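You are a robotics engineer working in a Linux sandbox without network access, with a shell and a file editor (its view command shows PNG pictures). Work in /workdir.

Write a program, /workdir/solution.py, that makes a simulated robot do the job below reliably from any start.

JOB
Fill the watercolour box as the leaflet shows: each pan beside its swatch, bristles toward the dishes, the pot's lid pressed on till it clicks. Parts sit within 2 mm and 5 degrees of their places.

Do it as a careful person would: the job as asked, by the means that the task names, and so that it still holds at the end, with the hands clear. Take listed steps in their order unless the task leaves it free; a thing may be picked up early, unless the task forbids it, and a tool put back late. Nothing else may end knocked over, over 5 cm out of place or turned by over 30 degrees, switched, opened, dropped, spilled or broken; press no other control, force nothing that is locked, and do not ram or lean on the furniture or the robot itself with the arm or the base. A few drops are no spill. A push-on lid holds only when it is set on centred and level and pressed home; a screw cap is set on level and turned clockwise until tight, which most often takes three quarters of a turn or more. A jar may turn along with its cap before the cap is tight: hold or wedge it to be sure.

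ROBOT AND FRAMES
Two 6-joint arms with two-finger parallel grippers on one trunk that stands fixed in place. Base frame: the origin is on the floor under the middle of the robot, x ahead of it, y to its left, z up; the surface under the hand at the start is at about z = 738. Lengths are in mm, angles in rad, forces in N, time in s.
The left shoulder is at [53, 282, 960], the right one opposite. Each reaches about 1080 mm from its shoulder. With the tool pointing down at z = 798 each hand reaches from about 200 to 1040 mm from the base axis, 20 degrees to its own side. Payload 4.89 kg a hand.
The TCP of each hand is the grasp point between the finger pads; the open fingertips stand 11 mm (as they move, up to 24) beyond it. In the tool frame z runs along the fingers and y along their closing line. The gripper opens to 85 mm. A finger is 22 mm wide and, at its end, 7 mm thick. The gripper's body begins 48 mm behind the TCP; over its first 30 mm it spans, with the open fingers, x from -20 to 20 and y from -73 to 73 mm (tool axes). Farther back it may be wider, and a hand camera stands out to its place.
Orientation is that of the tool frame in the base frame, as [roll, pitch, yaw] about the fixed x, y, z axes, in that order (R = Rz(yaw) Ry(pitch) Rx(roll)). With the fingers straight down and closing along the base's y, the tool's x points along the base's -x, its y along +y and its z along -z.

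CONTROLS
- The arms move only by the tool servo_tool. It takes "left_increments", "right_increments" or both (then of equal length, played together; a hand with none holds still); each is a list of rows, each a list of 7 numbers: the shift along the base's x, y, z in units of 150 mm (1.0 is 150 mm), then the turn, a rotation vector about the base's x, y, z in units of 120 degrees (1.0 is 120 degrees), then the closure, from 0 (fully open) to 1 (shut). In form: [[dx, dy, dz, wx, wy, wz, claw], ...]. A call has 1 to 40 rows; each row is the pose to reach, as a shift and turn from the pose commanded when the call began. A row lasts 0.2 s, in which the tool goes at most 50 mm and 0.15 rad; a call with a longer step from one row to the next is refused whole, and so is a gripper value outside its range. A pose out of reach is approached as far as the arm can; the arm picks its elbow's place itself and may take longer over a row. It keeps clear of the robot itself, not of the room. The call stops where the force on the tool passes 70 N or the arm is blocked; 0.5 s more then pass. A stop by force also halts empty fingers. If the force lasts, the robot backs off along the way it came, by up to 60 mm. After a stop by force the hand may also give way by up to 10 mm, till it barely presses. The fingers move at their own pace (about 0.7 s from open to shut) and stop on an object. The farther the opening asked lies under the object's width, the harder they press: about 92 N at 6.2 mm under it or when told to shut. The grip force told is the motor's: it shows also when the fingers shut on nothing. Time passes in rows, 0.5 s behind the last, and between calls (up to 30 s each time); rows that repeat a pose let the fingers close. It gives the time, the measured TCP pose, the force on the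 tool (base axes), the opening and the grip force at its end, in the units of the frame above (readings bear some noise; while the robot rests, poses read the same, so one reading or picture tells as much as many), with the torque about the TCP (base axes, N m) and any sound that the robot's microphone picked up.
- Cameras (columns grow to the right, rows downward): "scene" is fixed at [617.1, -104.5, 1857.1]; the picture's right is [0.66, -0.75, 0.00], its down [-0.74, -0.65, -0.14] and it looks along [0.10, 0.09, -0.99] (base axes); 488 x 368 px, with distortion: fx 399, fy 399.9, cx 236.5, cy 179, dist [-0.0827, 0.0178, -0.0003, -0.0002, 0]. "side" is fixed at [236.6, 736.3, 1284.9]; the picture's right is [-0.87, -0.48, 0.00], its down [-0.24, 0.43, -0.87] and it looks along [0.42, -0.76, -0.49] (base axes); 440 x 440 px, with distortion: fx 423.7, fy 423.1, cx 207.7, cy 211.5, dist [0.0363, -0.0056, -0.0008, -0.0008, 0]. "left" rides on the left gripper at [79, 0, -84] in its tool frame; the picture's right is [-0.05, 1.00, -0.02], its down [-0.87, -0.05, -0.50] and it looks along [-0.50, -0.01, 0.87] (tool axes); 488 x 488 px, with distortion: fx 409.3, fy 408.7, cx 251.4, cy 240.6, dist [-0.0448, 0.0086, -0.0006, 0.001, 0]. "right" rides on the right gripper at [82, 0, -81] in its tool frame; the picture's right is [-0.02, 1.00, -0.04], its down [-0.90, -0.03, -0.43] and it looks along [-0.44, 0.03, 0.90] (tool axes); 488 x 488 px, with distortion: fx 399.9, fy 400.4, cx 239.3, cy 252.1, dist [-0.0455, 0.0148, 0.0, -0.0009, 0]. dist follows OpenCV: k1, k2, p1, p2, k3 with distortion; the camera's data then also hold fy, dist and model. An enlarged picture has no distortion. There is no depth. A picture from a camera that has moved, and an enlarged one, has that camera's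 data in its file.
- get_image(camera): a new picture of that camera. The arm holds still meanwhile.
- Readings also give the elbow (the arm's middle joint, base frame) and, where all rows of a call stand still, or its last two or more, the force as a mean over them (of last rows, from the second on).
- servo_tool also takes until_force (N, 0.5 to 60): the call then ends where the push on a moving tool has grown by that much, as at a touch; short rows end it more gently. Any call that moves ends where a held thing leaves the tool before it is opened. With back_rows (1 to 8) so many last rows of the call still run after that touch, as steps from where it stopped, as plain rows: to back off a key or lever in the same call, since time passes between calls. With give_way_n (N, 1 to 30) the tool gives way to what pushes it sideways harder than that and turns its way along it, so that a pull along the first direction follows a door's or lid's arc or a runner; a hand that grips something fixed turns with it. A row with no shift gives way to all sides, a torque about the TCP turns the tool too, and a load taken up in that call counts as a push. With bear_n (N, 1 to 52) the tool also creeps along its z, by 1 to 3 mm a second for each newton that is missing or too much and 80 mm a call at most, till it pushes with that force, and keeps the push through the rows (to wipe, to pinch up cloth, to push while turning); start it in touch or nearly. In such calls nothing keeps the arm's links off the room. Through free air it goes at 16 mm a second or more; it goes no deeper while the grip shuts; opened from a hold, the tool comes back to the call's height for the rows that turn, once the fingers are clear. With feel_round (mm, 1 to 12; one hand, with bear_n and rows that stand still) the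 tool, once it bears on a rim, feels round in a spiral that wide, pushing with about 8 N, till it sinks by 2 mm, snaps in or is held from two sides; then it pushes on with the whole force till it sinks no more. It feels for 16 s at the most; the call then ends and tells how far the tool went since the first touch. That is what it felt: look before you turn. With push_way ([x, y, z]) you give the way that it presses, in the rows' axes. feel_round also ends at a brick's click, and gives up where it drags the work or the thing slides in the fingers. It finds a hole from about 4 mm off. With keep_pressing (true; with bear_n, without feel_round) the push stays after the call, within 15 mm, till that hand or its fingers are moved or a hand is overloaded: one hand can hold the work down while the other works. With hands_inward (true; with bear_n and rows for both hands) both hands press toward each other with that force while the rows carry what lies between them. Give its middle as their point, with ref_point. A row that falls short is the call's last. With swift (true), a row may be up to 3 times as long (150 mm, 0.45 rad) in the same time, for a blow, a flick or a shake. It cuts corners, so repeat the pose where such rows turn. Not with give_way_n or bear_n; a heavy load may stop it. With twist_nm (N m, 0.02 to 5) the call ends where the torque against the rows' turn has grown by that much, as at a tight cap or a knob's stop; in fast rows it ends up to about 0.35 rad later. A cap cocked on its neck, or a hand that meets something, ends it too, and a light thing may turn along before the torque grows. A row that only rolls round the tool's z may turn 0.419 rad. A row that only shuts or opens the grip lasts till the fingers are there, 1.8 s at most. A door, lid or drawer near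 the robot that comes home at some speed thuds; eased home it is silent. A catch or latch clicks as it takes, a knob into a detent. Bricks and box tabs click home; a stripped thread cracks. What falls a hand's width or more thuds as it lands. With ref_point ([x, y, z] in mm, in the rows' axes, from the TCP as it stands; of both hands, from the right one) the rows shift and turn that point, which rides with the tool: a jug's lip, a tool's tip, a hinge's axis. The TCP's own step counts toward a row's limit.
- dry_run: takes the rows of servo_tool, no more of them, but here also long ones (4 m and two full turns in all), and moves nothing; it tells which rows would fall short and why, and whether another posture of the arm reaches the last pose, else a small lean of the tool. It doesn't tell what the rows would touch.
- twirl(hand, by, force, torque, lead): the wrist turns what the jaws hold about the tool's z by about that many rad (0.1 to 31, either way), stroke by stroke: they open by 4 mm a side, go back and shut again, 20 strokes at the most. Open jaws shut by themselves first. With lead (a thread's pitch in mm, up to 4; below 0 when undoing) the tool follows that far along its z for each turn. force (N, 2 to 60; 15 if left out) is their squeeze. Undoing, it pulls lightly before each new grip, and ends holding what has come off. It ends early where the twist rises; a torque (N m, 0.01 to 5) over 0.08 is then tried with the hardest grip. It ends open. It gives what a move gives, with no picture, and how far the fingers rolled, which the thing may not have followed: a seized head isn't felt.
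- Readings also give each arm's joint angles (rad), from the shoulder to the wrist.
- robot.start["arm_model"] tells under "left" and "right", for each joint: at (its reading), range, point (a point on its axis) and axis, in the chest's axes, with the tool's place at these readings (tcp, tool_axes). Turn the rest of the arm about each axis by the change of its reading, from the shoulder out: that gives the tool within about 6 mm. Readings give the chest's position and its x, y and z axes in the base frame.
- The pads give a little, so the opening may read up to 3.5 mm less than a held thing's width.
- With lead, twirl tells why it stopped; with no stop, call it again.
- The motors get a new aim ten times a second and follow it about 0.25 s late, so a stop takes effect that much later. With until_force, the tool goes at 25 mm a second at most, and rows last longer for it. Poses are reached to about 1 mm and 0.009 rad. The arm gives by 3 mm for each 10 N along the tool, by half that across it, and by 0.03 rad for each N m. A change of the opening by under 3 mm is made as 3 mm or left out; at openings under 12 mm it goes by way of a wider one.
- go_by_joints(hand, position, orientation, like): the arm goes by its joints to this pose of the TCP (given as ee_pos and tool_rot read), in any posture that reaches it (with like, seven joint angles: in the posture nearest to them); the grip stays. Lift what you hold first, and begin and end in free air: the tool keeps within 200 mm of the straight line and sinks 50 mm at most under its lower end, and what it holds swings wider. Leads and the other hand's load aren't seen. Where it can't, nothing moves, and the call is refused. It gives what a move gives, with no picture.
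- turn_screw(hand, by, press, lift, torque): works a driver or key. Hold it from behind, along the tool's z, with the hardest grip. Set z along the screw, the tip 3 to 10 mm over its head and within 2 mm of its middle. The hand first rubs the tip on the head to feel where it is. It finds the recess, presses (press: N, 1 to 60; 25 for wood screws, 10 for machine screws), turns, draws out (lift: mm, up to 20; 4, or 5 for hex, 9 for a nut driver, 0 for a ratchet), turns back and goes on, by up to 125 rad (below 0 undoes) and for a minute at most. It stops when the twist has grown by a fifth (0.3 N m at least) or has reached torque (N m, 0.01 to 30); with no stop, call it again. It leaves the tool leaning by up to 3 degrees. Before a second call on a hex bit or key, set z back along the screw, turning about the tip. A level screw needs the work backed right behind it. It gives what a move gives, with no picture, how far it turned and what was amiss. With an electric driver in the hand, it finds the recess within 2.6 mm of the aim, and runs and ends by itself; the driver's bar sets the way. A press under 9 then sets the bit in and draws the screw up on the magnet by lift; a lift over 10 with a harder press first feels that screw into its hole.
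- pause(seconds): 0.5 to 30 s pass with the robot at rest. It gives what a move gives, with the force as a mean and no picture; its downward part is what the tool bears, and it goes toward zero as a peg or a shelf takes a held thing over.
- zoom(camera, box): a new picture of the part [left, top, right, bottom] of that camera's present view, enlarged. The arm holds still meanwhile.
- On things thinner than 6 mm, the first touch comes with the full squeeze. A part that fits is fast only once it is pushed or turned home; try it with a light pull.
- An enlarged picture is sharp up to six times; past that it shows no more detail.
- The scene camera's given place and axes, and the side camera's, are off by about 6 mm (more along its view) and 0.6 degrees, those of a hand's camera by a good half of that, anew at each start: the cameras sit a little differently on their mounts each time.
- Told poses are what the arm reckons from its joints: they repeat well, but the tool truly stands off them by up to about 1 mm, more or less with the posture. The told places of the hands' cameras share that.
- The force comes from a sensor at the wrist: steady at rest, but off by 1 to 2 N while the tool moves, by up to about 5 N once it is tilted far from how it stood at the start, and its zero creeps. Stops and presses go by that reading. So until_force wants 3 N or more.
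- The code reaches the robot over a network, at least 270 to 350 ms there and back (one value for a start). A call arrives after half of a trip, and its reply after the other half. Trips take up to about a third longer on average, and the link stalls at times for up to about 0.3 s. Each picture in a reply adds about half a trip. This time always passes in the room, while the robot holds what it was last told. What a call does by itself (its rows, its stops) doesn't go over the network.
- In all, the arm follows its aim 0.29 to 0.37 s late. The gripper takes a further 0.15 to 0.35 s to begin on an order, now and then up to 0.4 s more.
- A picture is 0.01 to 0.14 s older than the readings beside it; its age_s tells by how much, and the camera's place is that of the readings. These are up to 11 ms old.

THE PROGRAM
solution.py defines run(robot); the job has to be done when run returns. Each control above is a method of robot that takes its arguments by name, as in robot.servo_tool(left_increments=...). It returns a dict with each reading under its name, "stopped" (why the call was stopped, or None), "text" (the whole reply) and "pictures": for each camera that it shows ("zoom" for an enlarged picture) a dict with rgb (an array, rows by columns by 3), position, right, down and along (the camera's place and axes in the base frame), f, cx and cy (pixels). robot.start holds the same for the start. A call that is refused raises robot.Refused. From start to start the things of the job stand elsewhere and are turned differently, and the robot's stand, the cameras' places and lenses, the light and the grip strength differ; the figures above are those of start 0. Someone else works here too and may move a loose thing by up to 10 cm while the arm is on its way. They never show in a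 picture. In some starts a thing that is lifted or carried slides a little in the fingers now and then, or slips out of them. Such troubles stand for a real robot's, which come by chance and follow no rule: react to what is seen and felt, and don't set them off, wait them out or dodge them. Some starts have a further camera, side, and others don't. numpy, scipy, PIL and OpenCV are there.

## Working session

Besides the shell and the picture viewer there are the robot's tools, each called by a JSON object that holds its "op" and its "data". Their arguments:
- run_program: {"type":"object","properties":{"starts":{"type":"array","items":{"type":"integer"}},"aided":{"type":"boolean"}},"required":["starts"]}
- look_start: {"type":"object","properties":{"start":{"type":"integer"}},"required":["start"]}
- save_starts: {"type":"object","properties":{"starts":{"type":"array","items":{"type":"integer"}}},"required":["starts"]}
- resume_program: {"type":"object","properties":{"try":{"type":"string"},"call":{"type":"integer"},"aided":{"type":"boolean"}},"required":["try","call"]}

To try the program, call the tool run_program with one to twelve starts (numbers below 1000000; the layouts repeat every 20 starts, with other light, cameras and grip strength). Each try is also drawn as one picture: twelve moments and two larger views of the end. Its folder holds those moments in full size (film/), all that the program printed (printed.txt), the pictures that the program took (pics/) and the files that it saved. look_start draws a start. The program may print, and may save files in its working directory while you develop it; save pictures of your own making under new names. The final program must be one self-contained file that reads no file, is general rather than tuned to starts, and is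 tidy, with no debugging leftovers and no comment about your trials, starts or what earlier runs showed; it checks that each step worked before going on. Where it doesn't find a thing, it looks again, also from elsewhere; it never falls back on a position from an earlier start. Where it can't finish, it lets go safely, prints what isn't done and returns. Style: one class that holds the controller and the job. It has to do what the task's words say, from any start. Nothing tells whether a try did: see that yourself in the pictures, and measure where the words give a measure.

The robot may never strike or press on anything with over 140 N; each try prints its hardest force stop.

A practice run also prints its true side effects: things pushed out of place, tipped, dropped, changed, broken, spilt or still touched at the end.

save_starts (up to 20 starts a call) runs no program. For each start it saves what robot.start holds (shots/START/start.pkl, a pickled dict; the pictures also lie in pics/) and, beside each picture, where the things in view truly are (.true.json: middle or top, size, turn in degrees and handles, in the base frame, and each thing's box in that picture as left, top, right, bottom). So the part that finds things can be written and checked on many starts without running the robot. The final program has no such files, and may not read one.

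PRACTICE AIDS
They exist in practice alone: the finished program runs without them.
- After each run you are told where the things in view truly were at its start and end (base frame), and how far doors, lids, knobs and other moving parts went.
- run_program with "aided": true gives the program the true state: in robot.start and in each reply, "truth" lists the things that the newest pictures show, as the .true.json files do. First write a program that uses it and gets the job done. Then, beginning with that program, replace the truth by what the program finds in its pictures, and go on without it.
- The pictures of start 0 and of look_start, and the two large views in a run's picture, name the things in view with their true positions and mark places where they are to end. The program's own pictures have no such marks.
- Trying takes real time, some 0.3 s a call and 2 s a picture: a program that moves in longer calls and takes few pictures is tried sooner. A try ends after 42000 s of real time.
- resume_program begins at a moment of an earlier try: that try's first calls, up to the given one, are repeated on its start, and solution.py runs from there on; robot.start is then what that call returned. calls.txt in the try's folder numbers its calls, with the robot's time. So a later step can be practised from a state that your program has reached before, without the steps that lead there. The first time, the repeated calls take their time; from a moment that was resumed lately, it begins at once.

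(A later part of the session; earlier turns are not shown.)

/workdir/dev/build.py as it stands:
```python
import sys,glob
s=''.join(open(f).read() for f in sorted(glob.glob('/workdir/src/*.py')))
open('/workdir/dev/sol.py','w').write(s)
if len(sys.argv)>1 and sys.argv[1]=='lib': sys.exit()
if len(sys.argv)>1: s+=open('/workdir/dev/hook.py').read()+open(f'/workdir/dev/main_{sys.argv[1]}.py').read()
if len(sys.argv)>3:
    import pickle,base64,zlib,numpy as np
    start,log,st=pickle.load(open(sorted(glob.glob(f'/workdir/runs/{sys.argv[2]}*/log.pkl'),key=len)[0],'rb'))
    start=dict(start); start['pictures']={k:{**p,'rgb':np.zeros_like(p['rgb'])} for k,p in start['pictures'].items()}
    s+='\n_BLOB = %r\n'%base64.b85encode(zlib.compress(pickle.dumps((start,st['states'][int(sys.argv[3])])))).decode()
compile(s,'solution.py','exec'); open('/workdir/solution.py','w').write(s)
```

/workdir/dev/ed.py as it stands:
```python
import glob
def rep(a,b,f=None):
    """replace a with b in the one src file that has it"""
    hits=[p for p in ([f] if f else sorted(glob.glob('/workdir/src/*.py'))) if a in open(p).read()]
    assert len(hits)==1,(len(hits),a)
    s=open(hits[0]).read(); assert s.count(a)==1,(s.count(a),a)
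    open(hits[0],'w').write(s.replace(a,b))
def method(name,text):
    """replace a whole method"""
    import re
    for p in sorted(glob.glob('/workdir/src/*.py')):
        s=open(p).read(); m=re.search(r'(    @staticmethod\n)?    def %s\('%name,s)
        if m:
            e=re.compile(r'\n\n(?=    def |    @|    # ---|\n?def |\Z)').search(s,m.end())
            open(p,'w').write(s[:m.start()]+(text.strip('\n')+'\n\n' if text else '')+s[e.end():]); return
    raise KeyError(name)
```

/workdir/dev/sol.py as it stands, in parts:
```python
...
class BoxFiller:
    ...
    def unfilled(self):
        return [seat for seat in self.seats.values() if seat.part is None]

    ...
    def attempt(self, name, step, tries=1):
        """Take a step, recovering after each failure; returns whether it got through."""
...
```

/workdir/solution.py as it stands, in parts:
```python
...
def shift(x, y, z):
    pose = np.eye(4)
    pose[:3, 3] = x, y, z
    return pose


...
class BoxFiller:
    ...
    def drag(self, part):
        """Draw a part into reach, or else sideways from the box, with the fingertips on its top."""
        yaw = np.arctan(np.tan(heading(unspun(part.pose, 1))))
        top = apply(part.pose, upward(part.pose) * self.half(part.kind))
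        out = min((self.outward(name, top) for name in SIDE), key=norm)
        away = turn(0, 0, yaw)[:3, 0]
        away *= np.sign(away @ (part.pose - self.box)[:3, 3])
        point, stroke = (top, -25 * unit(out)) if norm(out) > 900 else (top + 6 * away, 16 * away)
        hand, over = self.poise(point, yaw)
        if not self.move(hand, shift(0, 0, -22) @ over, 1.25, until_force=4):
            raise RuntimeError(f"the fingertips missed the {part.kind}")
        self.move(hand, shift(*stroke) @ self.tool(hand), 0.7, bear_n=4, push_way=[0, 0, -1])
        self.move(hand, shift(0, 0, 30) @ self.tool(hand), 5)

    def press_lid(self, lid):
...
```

View /workdir/runs/026_start216/film.png

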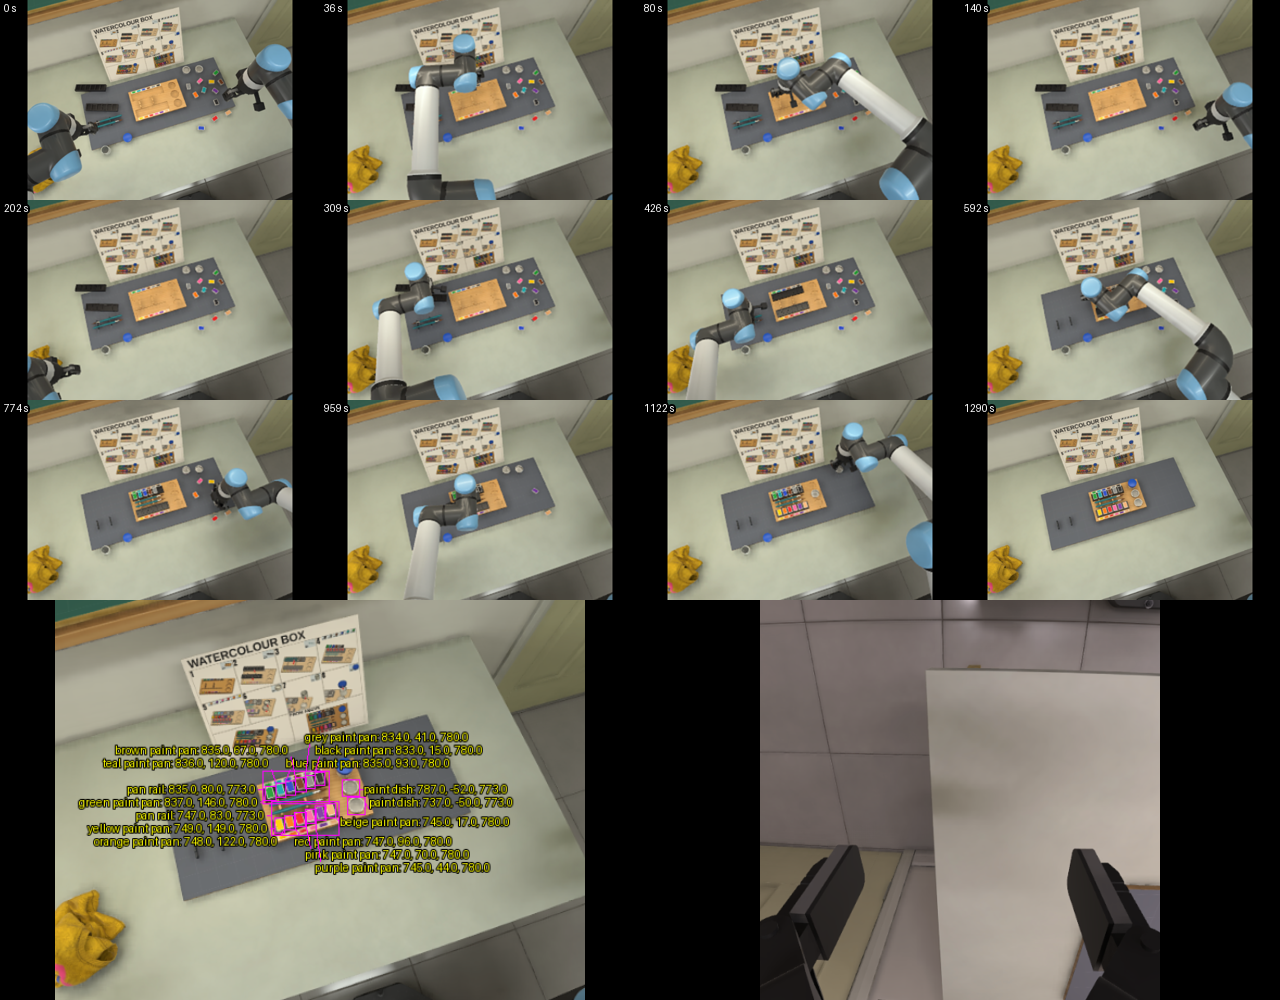

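```bash
cd /workdir && sed -n 150,175p runs/025_start216/calls.txt | tr '\n' ';'; cat > dev/main_e6.py <<'EOF'
def _main(j):
    for _ in range(14):
        seat = j.unfilled()[0]
        if seat.kind != 'rail': break
        j.attempt(seat.name, partial(j.advance, seat))
EOF
python dev/build.py e6 026_start216 170
```

```text
150 311.0 s servo_tool;151 311.4 s zoom;152 317.6 s servo_tool;153 317.9 s zoom;154 320.5 s servo_tool;155 324.1 s servo_tool;156 324.5 s zoom;157 327.7 s servo_tool;158 328.1 s zoom;159 331.4 s servo_tool;160 331.8 s zoom;161 336.2 s servo_tool;162 336.6 s get_image;163 338.9 s servo_tool;164 339.2 s get_image;165 341.7 s servo_tool;166 342.1 s get_image;167 344.5 s servo_tool;168 344.9 s get_image;169 347.4 s servo_tool;170 347.8 s get_image;171 351.4 s servo_tool;172 351.8 s zoom;173 354.9 s servo_tool;174 355.3 s zoom;175 357.7 s servo_tool;
```

{"op": "resume_program", "data": {"try": "025_start216", "call": 160, "aided": false}}

```text
start 216: the program ran to its end; ended at 520 s after 92 calls; force stops 0; side effects: none; picture: runs/027_start216/film.png
truly, at the start (base frame, mm): pan rail middle [970.0, 356.0, 757.0], turned -110.0 degrees; pan rail middle [843.0, 324.0, 760.0], turned 70.0 degrees; blue paint pan middle [582.0, -114.0, 752.0], turned -23.0 degrees; red paint pan middle [605.0, -198.0, 752.0], turned 18.0 degrees; black paint pan middle [680.0, -236.0, 761.0], turned 87.0 degrees; beige paint pan middle [610.0, -274.0, 752.0], turned -169.0 degrees; yellow paint pan middle [792.0, -258.0, 761.0], turned -22.0 degrees; teal paint pan middle [762.0, -202.0, 761.0], turned -130.0 degrees; pink paint pan middle [816.0, -202.0, 761.0], turned -151.0 degrees; brown paint pan middle [775.0, -305.0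, 761.0], turned 100.0 degrees; green paint pan middle [832.0, -302.0, 761.0], turned 27.0 degrees; grey paint pan middle [806.0, -134.0, 761.0], turned -102.0 degrees; orange paint pan middle [750.0, -151.0, 761.0], turned -81.0 degrees; purple paint pan middle [738.0, -257.0, 761.0], turned 121.0 degrees; paint dish middle [898.0, -156.0, 763.0], turned 29.0 degrees; paint dish middle [880.0, -223.0, 763.0], turned 132.0 degrees
truly, at the end (base frame, mm): pan rail middle [744.0, 82.0, 773.0], turned 89.0 degrees; pan rail middle [834.0, 81.0, 773.0], turned -91.0 degrees; blue paint pan middle [582.0, -114.0, 752.0], turned -23.0 degrees; red paint pan middle [605.0, -198.0, 752.0], turned 18.0 degrees; black paint pan middle [680.0, -236.0, 761.0], turned 87.0 degrees; beige paint pan middle [610.0, -274.0, 752.0], turned -169.0 degrees; yellow paint pan middle [792.0, -258.0, 761.0], turned -22.0 degrees; teal paint pan middle [762.0, -202.0, 761.0], turned -130.0 degrees; pink paint pan middle [816.0, -202.0, 761.0], turned -151.0 degrees; brown paint pan middle [775.0, -305.0, 761.0], turned 100.0 degrees; green paint pan middle [832.0, -302.0, 761.0], turned 27.0 degrees; grey paint pan middle [806.0, -134.0, 761.0], turned -102.0 degrees; orange paint pan middle [750.0, -151.0, 761.0], turned -81.0 degrees; purple paint pan middle [738.0, -257.0, 761.0], turned 121.0 degrees; paint dish middle [898.0, -156.0, 763.0], turned 29.0 degrees; paint dish middle [880.0, -223.0, 763.0], turned 132.0 degrees
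#92 t=519  seated True near rail [-0.3 -0.5 -0.4  0.   0.1  0. ] cpu 17 calls 92 t 518.9
```

```bash
cd /workdir && grep -v "fit inspect" runs/027_start216/trace.txt | cut -c1-190
```

```text
#1 t=334 == advance near rail cpu 1
#7 t=344  inspect False rail [969.3 356.4 756.5   2.7  -8.  159.6] None
#7 t=344 search rail [969.3 356.4 756.5   2.7  -8.  159.6]
#7 t=344 strike rail [969.3 356.4 756.5   2.7  -8.  159.6]
#17 t=359   fit track_box box 5 sup 0.89 n 39 moved [-0.4  0.6 -0.1  0.   0.   0.1]
#17 t=359 discover [('rail', 1054, 390, 750, 0, 0, 169, 0.86)] missing {}
#17 t=359 == advance near rail cpu 3
#23 t=369  inspect True rail [1053.6  390.1  750.9    0.1   -0.2  168.7] None
#25 t=381   move left {'until_force': 4} stopped left [-0.4 -0.1 -9.7] F [-0.8, -0.6, 1.0] []
#26 t=390   move left {'bear_n': 4, 'push_way': [0, 0, -1]} free left [-0.3  0.1  0. ] F [0.7, -0.4, 4.2] []
#27 t=392 == advance near rail cpu 9
#35 t=406  inspect False rail [1053.6  390.1  750.9    0.1   -0.2  168.7] None
#35 t=406 search rail [1053.6  390.1  750.9    0.1   -0.2  168.7]
#35 t=406 strike rail [1053.6  390.1  750.9    0.1   -0.2  168.7]
#45 t=422   fit track_box box 5 sup 0.00 n 0 moved [0. 0. 0. 0. 0. 0.]
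#45 t=422 discover [('rail', 1029, 387, 750, 0, -1, 169, 0.85)] missing {}
#45 t=422 == advance near rail cpu 13
#51 t=433  inspect True rail [1029.1  387.3  750.7    0.1   -0.5  168.6] None
#51 t=433  pick left rail cost 14.5 w 37.5 open 46.5 [1019.   354.7  775.5  170.6  -14.4   80.8] -> [ 747.8  116.5  796.6 -180.   -12.   -91.7]
#53 t=440   fit pick rail 1 sup 0.81 n 211 moved [-0.  -0.2 -0.   0.  -0.1  0.1]
#54 t=444   move left {'until_force': 7} free left [ 0.1 -0.2  0.6] F [0.1, -0.9, 0.2] []
#54 t=444   settle [-0.1  0.2 -0.6 -0.  -0.1 -0.3]
#55 t=446   jaws left 32.5 -> 38.4 21.3 F [0.1, -0.8, 0.1]
#58 t=456   fit check_load rail 1 sup 0.71 n 142 moved [ 0.2 -0.2 -0.1  0.7 -0.1  0.4]
#58 t=456   fit check_load rail 1 sup 0.76 n 144 moved [ 0.1 -0.3 -1.   0.2 -0.   0.5]
#58 t=456   fit track_box box 1 sup 0.86 n 103 moved [-0.5 -0.1 -0.3  0.   0.   0.1]
#59 t=459   move left {'until_force': 8} free left [0.  0.5 0.3] F [-0.1, -0.5, -0.6] []
#60 t=461   move left {'until_force': 8} free left [-0.4 -0.7 -2.4] F [-1.4, -0.7, 4.6] []
#61 t=463   move left {'until_force': 8} free left [-0.1 -0.2  1.5] F [0.0, 0.7, 2.2] []
#62 t=464   move left {'until_force': 8} free left [-0.2 -0.1 -1.1] F [-0.1, 0.6, 4.6] []
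#63 t=467   move left {'until_force': 8} stopped left [ 0.8  0.6 -6.3] F [-0.2, -0.3, 0.5] []
#65 t=468   fit check_load rail 1 sup 0.81 n 137 moved [-0.1  0.1 -0.2  0.4 -0.1  0.1]
#65 t=468   fit check_load rail 1 sup 0.83 n 139 moved [-0.1  0.1 -0.8  0.  -0.1  0.1]
#65 t=468   fit track_box box 1 sup 0.89 n 74 moved [-0.1 -0.5 -0.   0.   0.   0.1]
#66 t=471   move left {'until_force': 8} free left [0.6 0.1 0. ] F [-0.3, -0.5, -0.5] []
#67 t=472   move left {'until_force': 8} free left [-0.6  0.4 -1.4] F [-0.7, -0.4, 3.1] []
#68 t=474   move left {'until_force': 8} free left [ 0.4 -0.6  1.6] F [0.8, -1.0, 1.4] []
#69 t=476   move left {'until_force': 8} free left [ 0.2 -0.4 -0.2] F [0.3, 0.1, 1.0] []
#70 t=478   move left {'until_force': 8} stopped left [ 0.7  0.6 -6.4] F [-0.6, 0.0, 0.6] []
#72 t=480   fit check_load rail 1 sup 0.82 n 137 moved [ 0.  -0.  -0.1  0.2 -0.   0.1]
#72 t=480   fit check_load rail 1 sup 0.84 n 138 moved [ 0.  -0.  -0.5 -0.1 -0.   0.1]
#72 t=480   fit track_box box 1 sup 0.89 n 74 moved [ 0.2  0.3 -0.1  0.   0.   0.1]
#73 t=482   move left {'until_force': 8} free left [ 0.4 -0.1  0.4] F [-0.7, -0.2, -0.5] []
#74 t=484   move left {'until_force': 8} free left [-0.2  0.3 -1.1] F [-0.6, -0.7, 1.2] []
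#75 t=486   move left {'until_force': 8} free left [ 0.1 -0.2  1.1] F [-0.2, 0.0, 1.1] []
#76 t=488   move left {'until_force': 8} free left [ 0.2  0.  -1.2] F [-0.3, -0.3, 2.4] []
#77 t=490   move left {'until_force': 8} stopped left [ 0.6  0.8 -7.2] F [-0.5, -0.1, 1.1] []
#79 t=491   fit check_load rail 1 sup 0.85 n 138 moved [ 0.   0.  -0.1  0.3 -0.1  0. ]
#79 t=491   fit check_load rail 1 sup 0.86 n 139 moved [ 0.   0.  -0.5  0.2 -0.   0.1]
#79 t=491   fit track_box box 1 sup 0.88 n 98 moved [-0.3 -0.2 -0.2  0.   0.   0. ]
#80 t=494   move left {'until_force': 8} free left [-0.5  0.7  0. ] F [-0.6, -0.6, -0.3] []
#81 t=496   move left {'until_force': 8} free left [ 0.   0.4 -1.1] F [-0.1, -0.3, 2.3] []
#82 t=497   move left {'until_force': 8} free left [-0.4 -1.2 -0.8] F [0.4, 0.3, 5.2] []
#83 t=499   move left {'until_force': 8} free left [0.5 0.3 0. ] F [1.1, 1.8, 4.9] []
#84 t=501   move left {'until_force': 8} stopped left [ 0.8  1.  -4.3] F [0.8, -0.3, -0.4] []
#85 t=503   jaws left 46.5 -> 47.3 0.2 F [-0.2, -0.3, 0.6]
#86 t=506 == advance near rail cpu 16
#92 t=519   fit track_box box 3 sup 0.85 n 753 moved [-1.2 -0.3 -0.1  0.   0.   0.2]
#92 t=519  inspect True rail [744.6  82.  772.    0.    0.1  -1.2] None
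#92 t=519  seated True near rail [-0.3 -0.5 -0.4  0.   0.1  0. ]
```

```bash
cd /workdir; cat dev/main_e5.py dev/main_drop.py; grep -v "fit inspect" runs/024_start108/trace.txt | cut -c1-170 | head -40
```

```text
def _main(j):
    for s in j.seats.values(): s.turns = 0
    first = j.unfilled()[0]
    for _ in range(9):
        if first.part is None: j.attempt(first.name, partial(j.advance, j.unfilled()[0]))
    j.withdraw()
def _main(j):
    import sys
    rng = np.random.default_rng(int(j.robot.start["pictures"]["scene"]["rgb"].sum()) + 1); done = set()
    def meddle(name, k):
        if name != "servo_tool" or not j.held or sys._getframe(3).f_code.co_name != "travel" or sys._getframe(4).f_code.co_name != "put": return k
        seat = j.unfilled()[0]
        if seat.name in done: return k
        done.add(seat.name)
        if rng.random() > (0.45 if seat.kind == "pan" else 0.7): return k
        key = j.held.hand + "_increments"; rows = k[key]; n = int(len(rows) * rng.uniform(0.3, 0.85))
        rows = [list(r) for r in (rows + [rows[-1]] * 4)[:n + 3]]
        for r in rows[n:]: r[6] = 1 - (j.held.width + 7) / WIDE
        job_out[0].append(f"#{len(j.robot.log)} DROP {seat.name}")
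        return {**k, key: rows}
    j.robot.meddle = meddle
    lay = j.lay_out
    def lay_out(v):
        lay(v)
        for s in j.seats.values(): s.turns = 16
    j.lay_out = lay_out
    j.run()
#1 t=435 == advance near rail cpu 1
#78 t=542   fit track_box box 38 sup 0.61 n 2902 moved [0.1 0.1 0.4 0.  0.  0. ]
#78 t=542 discover [('rail', 734, 254, 784, -174, 86, 1, 0.5)] missing {}
#78 t=542 == advance near rail cpu 30
#87 t=590  inspect False rail [ 734.1  254.   784.5 -173.6   85.8    1. ] None
#87 t=590 search rail [ 734.1  254.   784.5 -173.6   85.8    1. ]
#87 t=590 strike rail [ 734.1  254.   784.5 -173.6   85.8    1. ]
#97 t=607   fit track_box box 5 sup 0.77 n 322 moved [-0.1 -0.7 -0.   0.   0.  -0. ]
#97 t=607 discover [('rail', 749, 238, 786, 175, 71, -10, 0.42)] missing {}
#97 t=607 == advance near rail cpu 50
#105 t=641  inspect True rail [ 746.8  241.1  791.4 -179.8   46.1   -5.6] None
#105 t=641  pick right rail cost 1.3 w 13.3 open 22.3 [ 740.4  241.8  798.1 -136.1    0.1  -95.8] -> [ 638.3   95.1  773.7 -180.     0.  -125.9]
#108 t=652   fit pick rail 1 sup 0.39 n 44 moved [-2.8  0.3 -0.  -0.  -0.  -0.2]
#108 t=652 FAIL advance the rail is no longer where it was
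#108 t=652 PRINT near rail: the rail is no longer where it was
#108 t=652 recover
#109 t=655 == advance near rail cpu 53
#122 t=688  inspect False rail [ 746.8  241.1  791.4 -179.8   46.1   -5.6] None
#122 t=688 search rail [ 746.8  241.1  791.4 -179.8   46.1   -5.6]
#122 t=688 strike rail [ 746.8  241.1  791.4 -179.8   46.1   -5.6]
#132 t=704   fit track_box box 5 sup 0.71 n 335 moved [-0.2  0.1 -0.1  0.   0.   0.1]
#132 t=704 discover [('rail', 711, 31, 780, -72, 88, 100, 0.68)] missing {}
#132 t=704 == advance near rail cpu 65
#138 t=719   fit track_box box 3 sup 0.79 n 906 moved [ 0.3  0.7 -0.1  0.   0.  -0.1]
#138 t=719  inspect True rail [711.6  31.3 780.1 -94.6  88.2  77.9] None
#138 t=719  seated False near rail [  1.1  19.1  15.7 -94.6  88.2  83.9]
#138 t=719  pick left rail cost 1.4 w 13.3 open 22.3 [711.6  31.  789.4 179.9  -1.8  82.5] -> [622.9 -54.1 773.7 180.    0.   84.1]
#140 t=725   fit pick rail 1 sup 0.65 n 49 moved [-0.1 -0.6  0.   0.  -0.  -0.1]
#141 t=728   move left {'until_force': 7} free left [ 0.2 -0.1  0. ] F [0.5, 1.0, 0.6] []
#141 t=728   settle [-0.2  0.1 -0.  -0.1  0.2  0.3]
#142 t=730   jaws left 8.3 -> 13.2 39.5 F [0.2, 0.7, 0.7]
#145 t=734   fit check_load rail 1 sup 0.64 n 28 moved [-0.1  0.1  0.   0.5 -0.1  0. ]
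#145 t=734   fit check_load rail 1 sup 0.81 n 29 moved [ 0.1  0.   1.4  1.6 -0.1 -0. ]
#146 t=736   move left {'until_force': 7} free left [-0.1 -0.4 -1.5] F [0.5, 2.1, 2.5] []
#148 t=739   settle [-0.  -0.   0.8  0.4  0.   0.1]
#149 t=741   move left {'until_force': 8} stopped left [ 0.2  0.2 -7.3] F [0.3, 0.9, 3.2] []
#150 t=743   jaws left 22.3 -> 22.5 0.1 F [0.7, 1.0, 0.4]
#151 t=745 == advance near rail cpu 66
#157 t=757  inspect True rail [ 622.5  -54.1  764.7 -174.1   89.8    0.1] None
#157 t=757  pick left rail cost 1.3 w 13.3 open 22.3 [622.5 -54.1 774.1 179.8  -0.   84.3] -> [ 638.3   95.1  773.7 -180.     0.  -125.9]
```

```bash
cd /workdir && grep -v "fit inspect" runs/024_start108/trace.txt | cut -c1-150 | sed -n 41,80p | grep -E "inspect|pick|FAIL|jaws"; echo; for d in runs/01[247]_*; do grep -H -A3 "PRINT.*slipped" $d/trace.txt 2>/dev/null | grep -E "search" | cut -c6-120; done; for s in 201 206 213; do sed -n 125,175p runs/025_start$s/calls.txt | awk '{printf "%s:%s ", $2, substr($4,1,1)}'; echo; done
```

```text
#159 t=762   fit pick rail 1 sup 0.64 n 51 moved [ 0.2 -0.2  0.   0.   0.  -0.3]
#162 t=769   jaws left 8.3 -> 13.2 38.8 F [0.8, 0.3, 0.9]
#171 t=786   jaws left 22.3 -> 22.5 0.1 F [0.5, 0.2, 1.2]
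#178 t=799  inspect True rail [ 636.7   95.3  765.  -176.2   89.3  148.2] None
#178 t=799  pick left rail cost 1.3 w 13.3 open 22.3 [ 636.7   95.2  774.3  179.3   -0.  -125.5] -> [622.9 -54.1 773.7 180.    0.   84.1]
#180 t=804   fit pick rail 1 sup 0.81 n 50 moved [ 0.6  0.1  0.  -0.   0.  -0.3]
#182 t=809   jaws left 8.3 -> 13.2 38.4 F [0.8, 0.8, 0.0]
#190 t=825   jaws left 22.3 -> 22.5 0.1 F [0.2, 0.7, 0.1]
#197 t=839  inspect True rail [622.  -53.3 764.4 -85.1  89.8  89.1] None
#197 t=839  pick left rail cost 2.1 w 13.3 open 22.3 [ 619.1  -81.8  773.7 -180.    -0.2   84.2] -> [ 655.   118.2  773.7 -180.     0.  -125.9]
#199 t=845   fit pick rail 1 sup 0.63 n 54 moved [-0.1  0.   0.   0.   0.  -0.4]
#201 t=850   jaws left 8.3 -> 13.2 38.2 F [0.4, 0.8, 0.6]
#210 t=868   jaws left 19.3 -> 19.5 0.0 F [0.6, -0.2, 0.7]
#217 t=881  inspect True rail [ 639.    95.8  764.6 -174.2   89.3  149.6] None
#217 t=881  pick left rail cost 2.4 w 13.3 open 19.3 [ 656.   118.8  773.9  179.3   -0.1 -126.2] -> [620.  -82.5 773.7 180.    0.   84.1]
#219 t=886   fit pick rail 1 sup 0.75 n 51 moved [ 0. -0.  0. -0.  0.  0.]

017_start108/trace.txt-#311 t=631 search pan [ 719.5 -172.8  806.5    0.1    0.   116.2]
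017_start108/trace.txt-#479 t=970 search pan [ 619.8 -240.8  807.    -4.    -0.3   93.5]
017_start113/trace.txt-#504 t=1073 search dish [ 705.7 -389.8  807.9    0.    -0.7    4.1]
246.1:z 250.7:s 251.0:z 254.2:s 255.3:s 257.7:s 259.4:s 261.1:s 263.2:s 266.6:s 266.9:g 269.1:s 269.6:g 271.9:s 272.3:g 274.4:s 274.8:g 277.1:s 277.5:g 282.3:s 282.6:z 285.4:s 285.7:z 289.1:s 289.4:z 294.0:s 294.4:z 297.6:s 300.1:s 301.9:s 308.4:s 308.8:g 311.0:s 312.7:s 314.2:s 316.0:s 318.2:s 320.0:s 322.3:s 326.9:s 327.2:z 330.3:s 330.7:z 333.8:s 334.1:z 338.1:s 338.5:z 341.4:s 341.8:z 345.5:s 345.9:z 
243.3:z 248.3:s 248.7:z 251.8:s 253.8:s 255.6:s 257.1:s 259.3:s 263.0:s 263.4:g 265.5:s 265.9:g 268.2:s 268.6:g 271.5:s 271.9:g 274.2:s 274.6:g 279.0:s 279.3:z 282.1:s 282.4:z 285.8:s 286.1:z 291.3:s 291.6:z 294.8:s 296.5:s 298.3:s 301.2:s 301.5:g 303.8:s 305.7:s 307.4:s 309.1:s 311.4:s 313.2:s 315.5:s 320.1:s 320.4:z 323.2:s 323.5:z 326.9:s 327.2:z 330.9:s 331.3:z 334.0:s 334.4:z 337.7:s 338.1:z 342.8:s 
228.8:s 229.1:g 231.5:s 231.8:g 234.4:s 234.8:g 267.8:s 268.1:z 270.9:s 271.4:z 274.6:s 274.9:z 279.9:s 280.3:z 283.5:s 285.3:s 287.1:s 290.2:s 290.5:g 292.8:s 294.8:s 296.4:s 298.2:s 300.5:s 302.2:s 304.6:s 309.2:s 309.5:z 312.3:s 312.6:z 316.1:s 316.4:z 320.3:s 320.6:z 323.4:s 323.8:z 327.2:s 327.5:z 331.1:s 331.4:z 334.7:s 335.9:s 337.7:s 339.5:s 341.7:s 344.0:s 347.2:s 347.5:g 349.8:s 350.1:g 352.5:s 
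```

```bash
cd /workdir && cat > /tmp/e.py <<'EOF'
import sys; sys.path.insert(0,'/workdir/dev')
from ed import *
rep('''0.7, bear_n=4, push_way=[0, 0, -1])
''','''0.7, bear_n=4, push_way=[0, 0, -1])
        part.pose = shift(*stroke) @ part.pose
''')
EOF
python /tmp/e.py; awk 'length>100' src/*.py; python dev/build.py full && python dev/mock.py 016_start2 016_start34; python dev/build.py; python -m pyflakes solution.py 2>&1 | head; diff dev/sol_025.py solution.py
cp solution.py dev/sol_028.py
```

```text
016_start2 #346 t=893 PRINT The box is filled. cpu 5 calls 346 t 892.7999999999998
016_start34 #368 t=955 PRINT The box is filled. cpu 7 calls 368 t 954.8000000000019
python3.13: No module named pyflakes
712c712
<         rough = plane(np.arange(250, 1080, 8.0), np.arange(-720, 720, 8.0))
---
>         rough = plane(np.arange(250, 1130, 8.0), np.arange(-720, 720, 8.0))
1409c1409
<         way = self.access(hand, pose, 6, self.obstacles(), (0, 3, 6))
---
>         way = self.access(hand, pose, 6, self.obstacles(), range(0, 46, 3))
1418c1418
<         """Draw a part sideways away from the box, with the fingertips on top of it."""
---
>         """Draw a part into reach, or else sideways from the box, with the fingertips on its top."""
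1419a1420,1421
>         top = apply(part.pose, upward(part.pose) * self.half(part.kind))
>         out = min((self.outward(name, top) for name in SIDE), key=norm)
1422,1424c1424,1426
<         top = apply(part.pose, upward(part.pose) * self.half(part.kind))
<         hand, over = self.poise(top + 6 * away, yaw)
<         if not self.move(hand, shift(0, 0, -16) @ over, 1.25, until_force=4):
---
>         point, stroke = (top, -25 * unit(out)) if norm(out) > 900 else (top + 6 * away, 16 * away)
>         hand, over = self.poise(point, yaw)
>         if not self.move(hand, shift(0, 0, -22) @ over, 1.25, until_force=4):
1426c1428,1429
<         self.move(hand, shift(*16 * away) @ self.tool(hand), 0.7, bear_n=4)
---
>         self.move(hand, shift(*stroke) @ self.tool(hand), 0.7, bear_n=4, push_way=[0, 0, -1])
>         part.pose = shift(*stroke) @ part.pose
```

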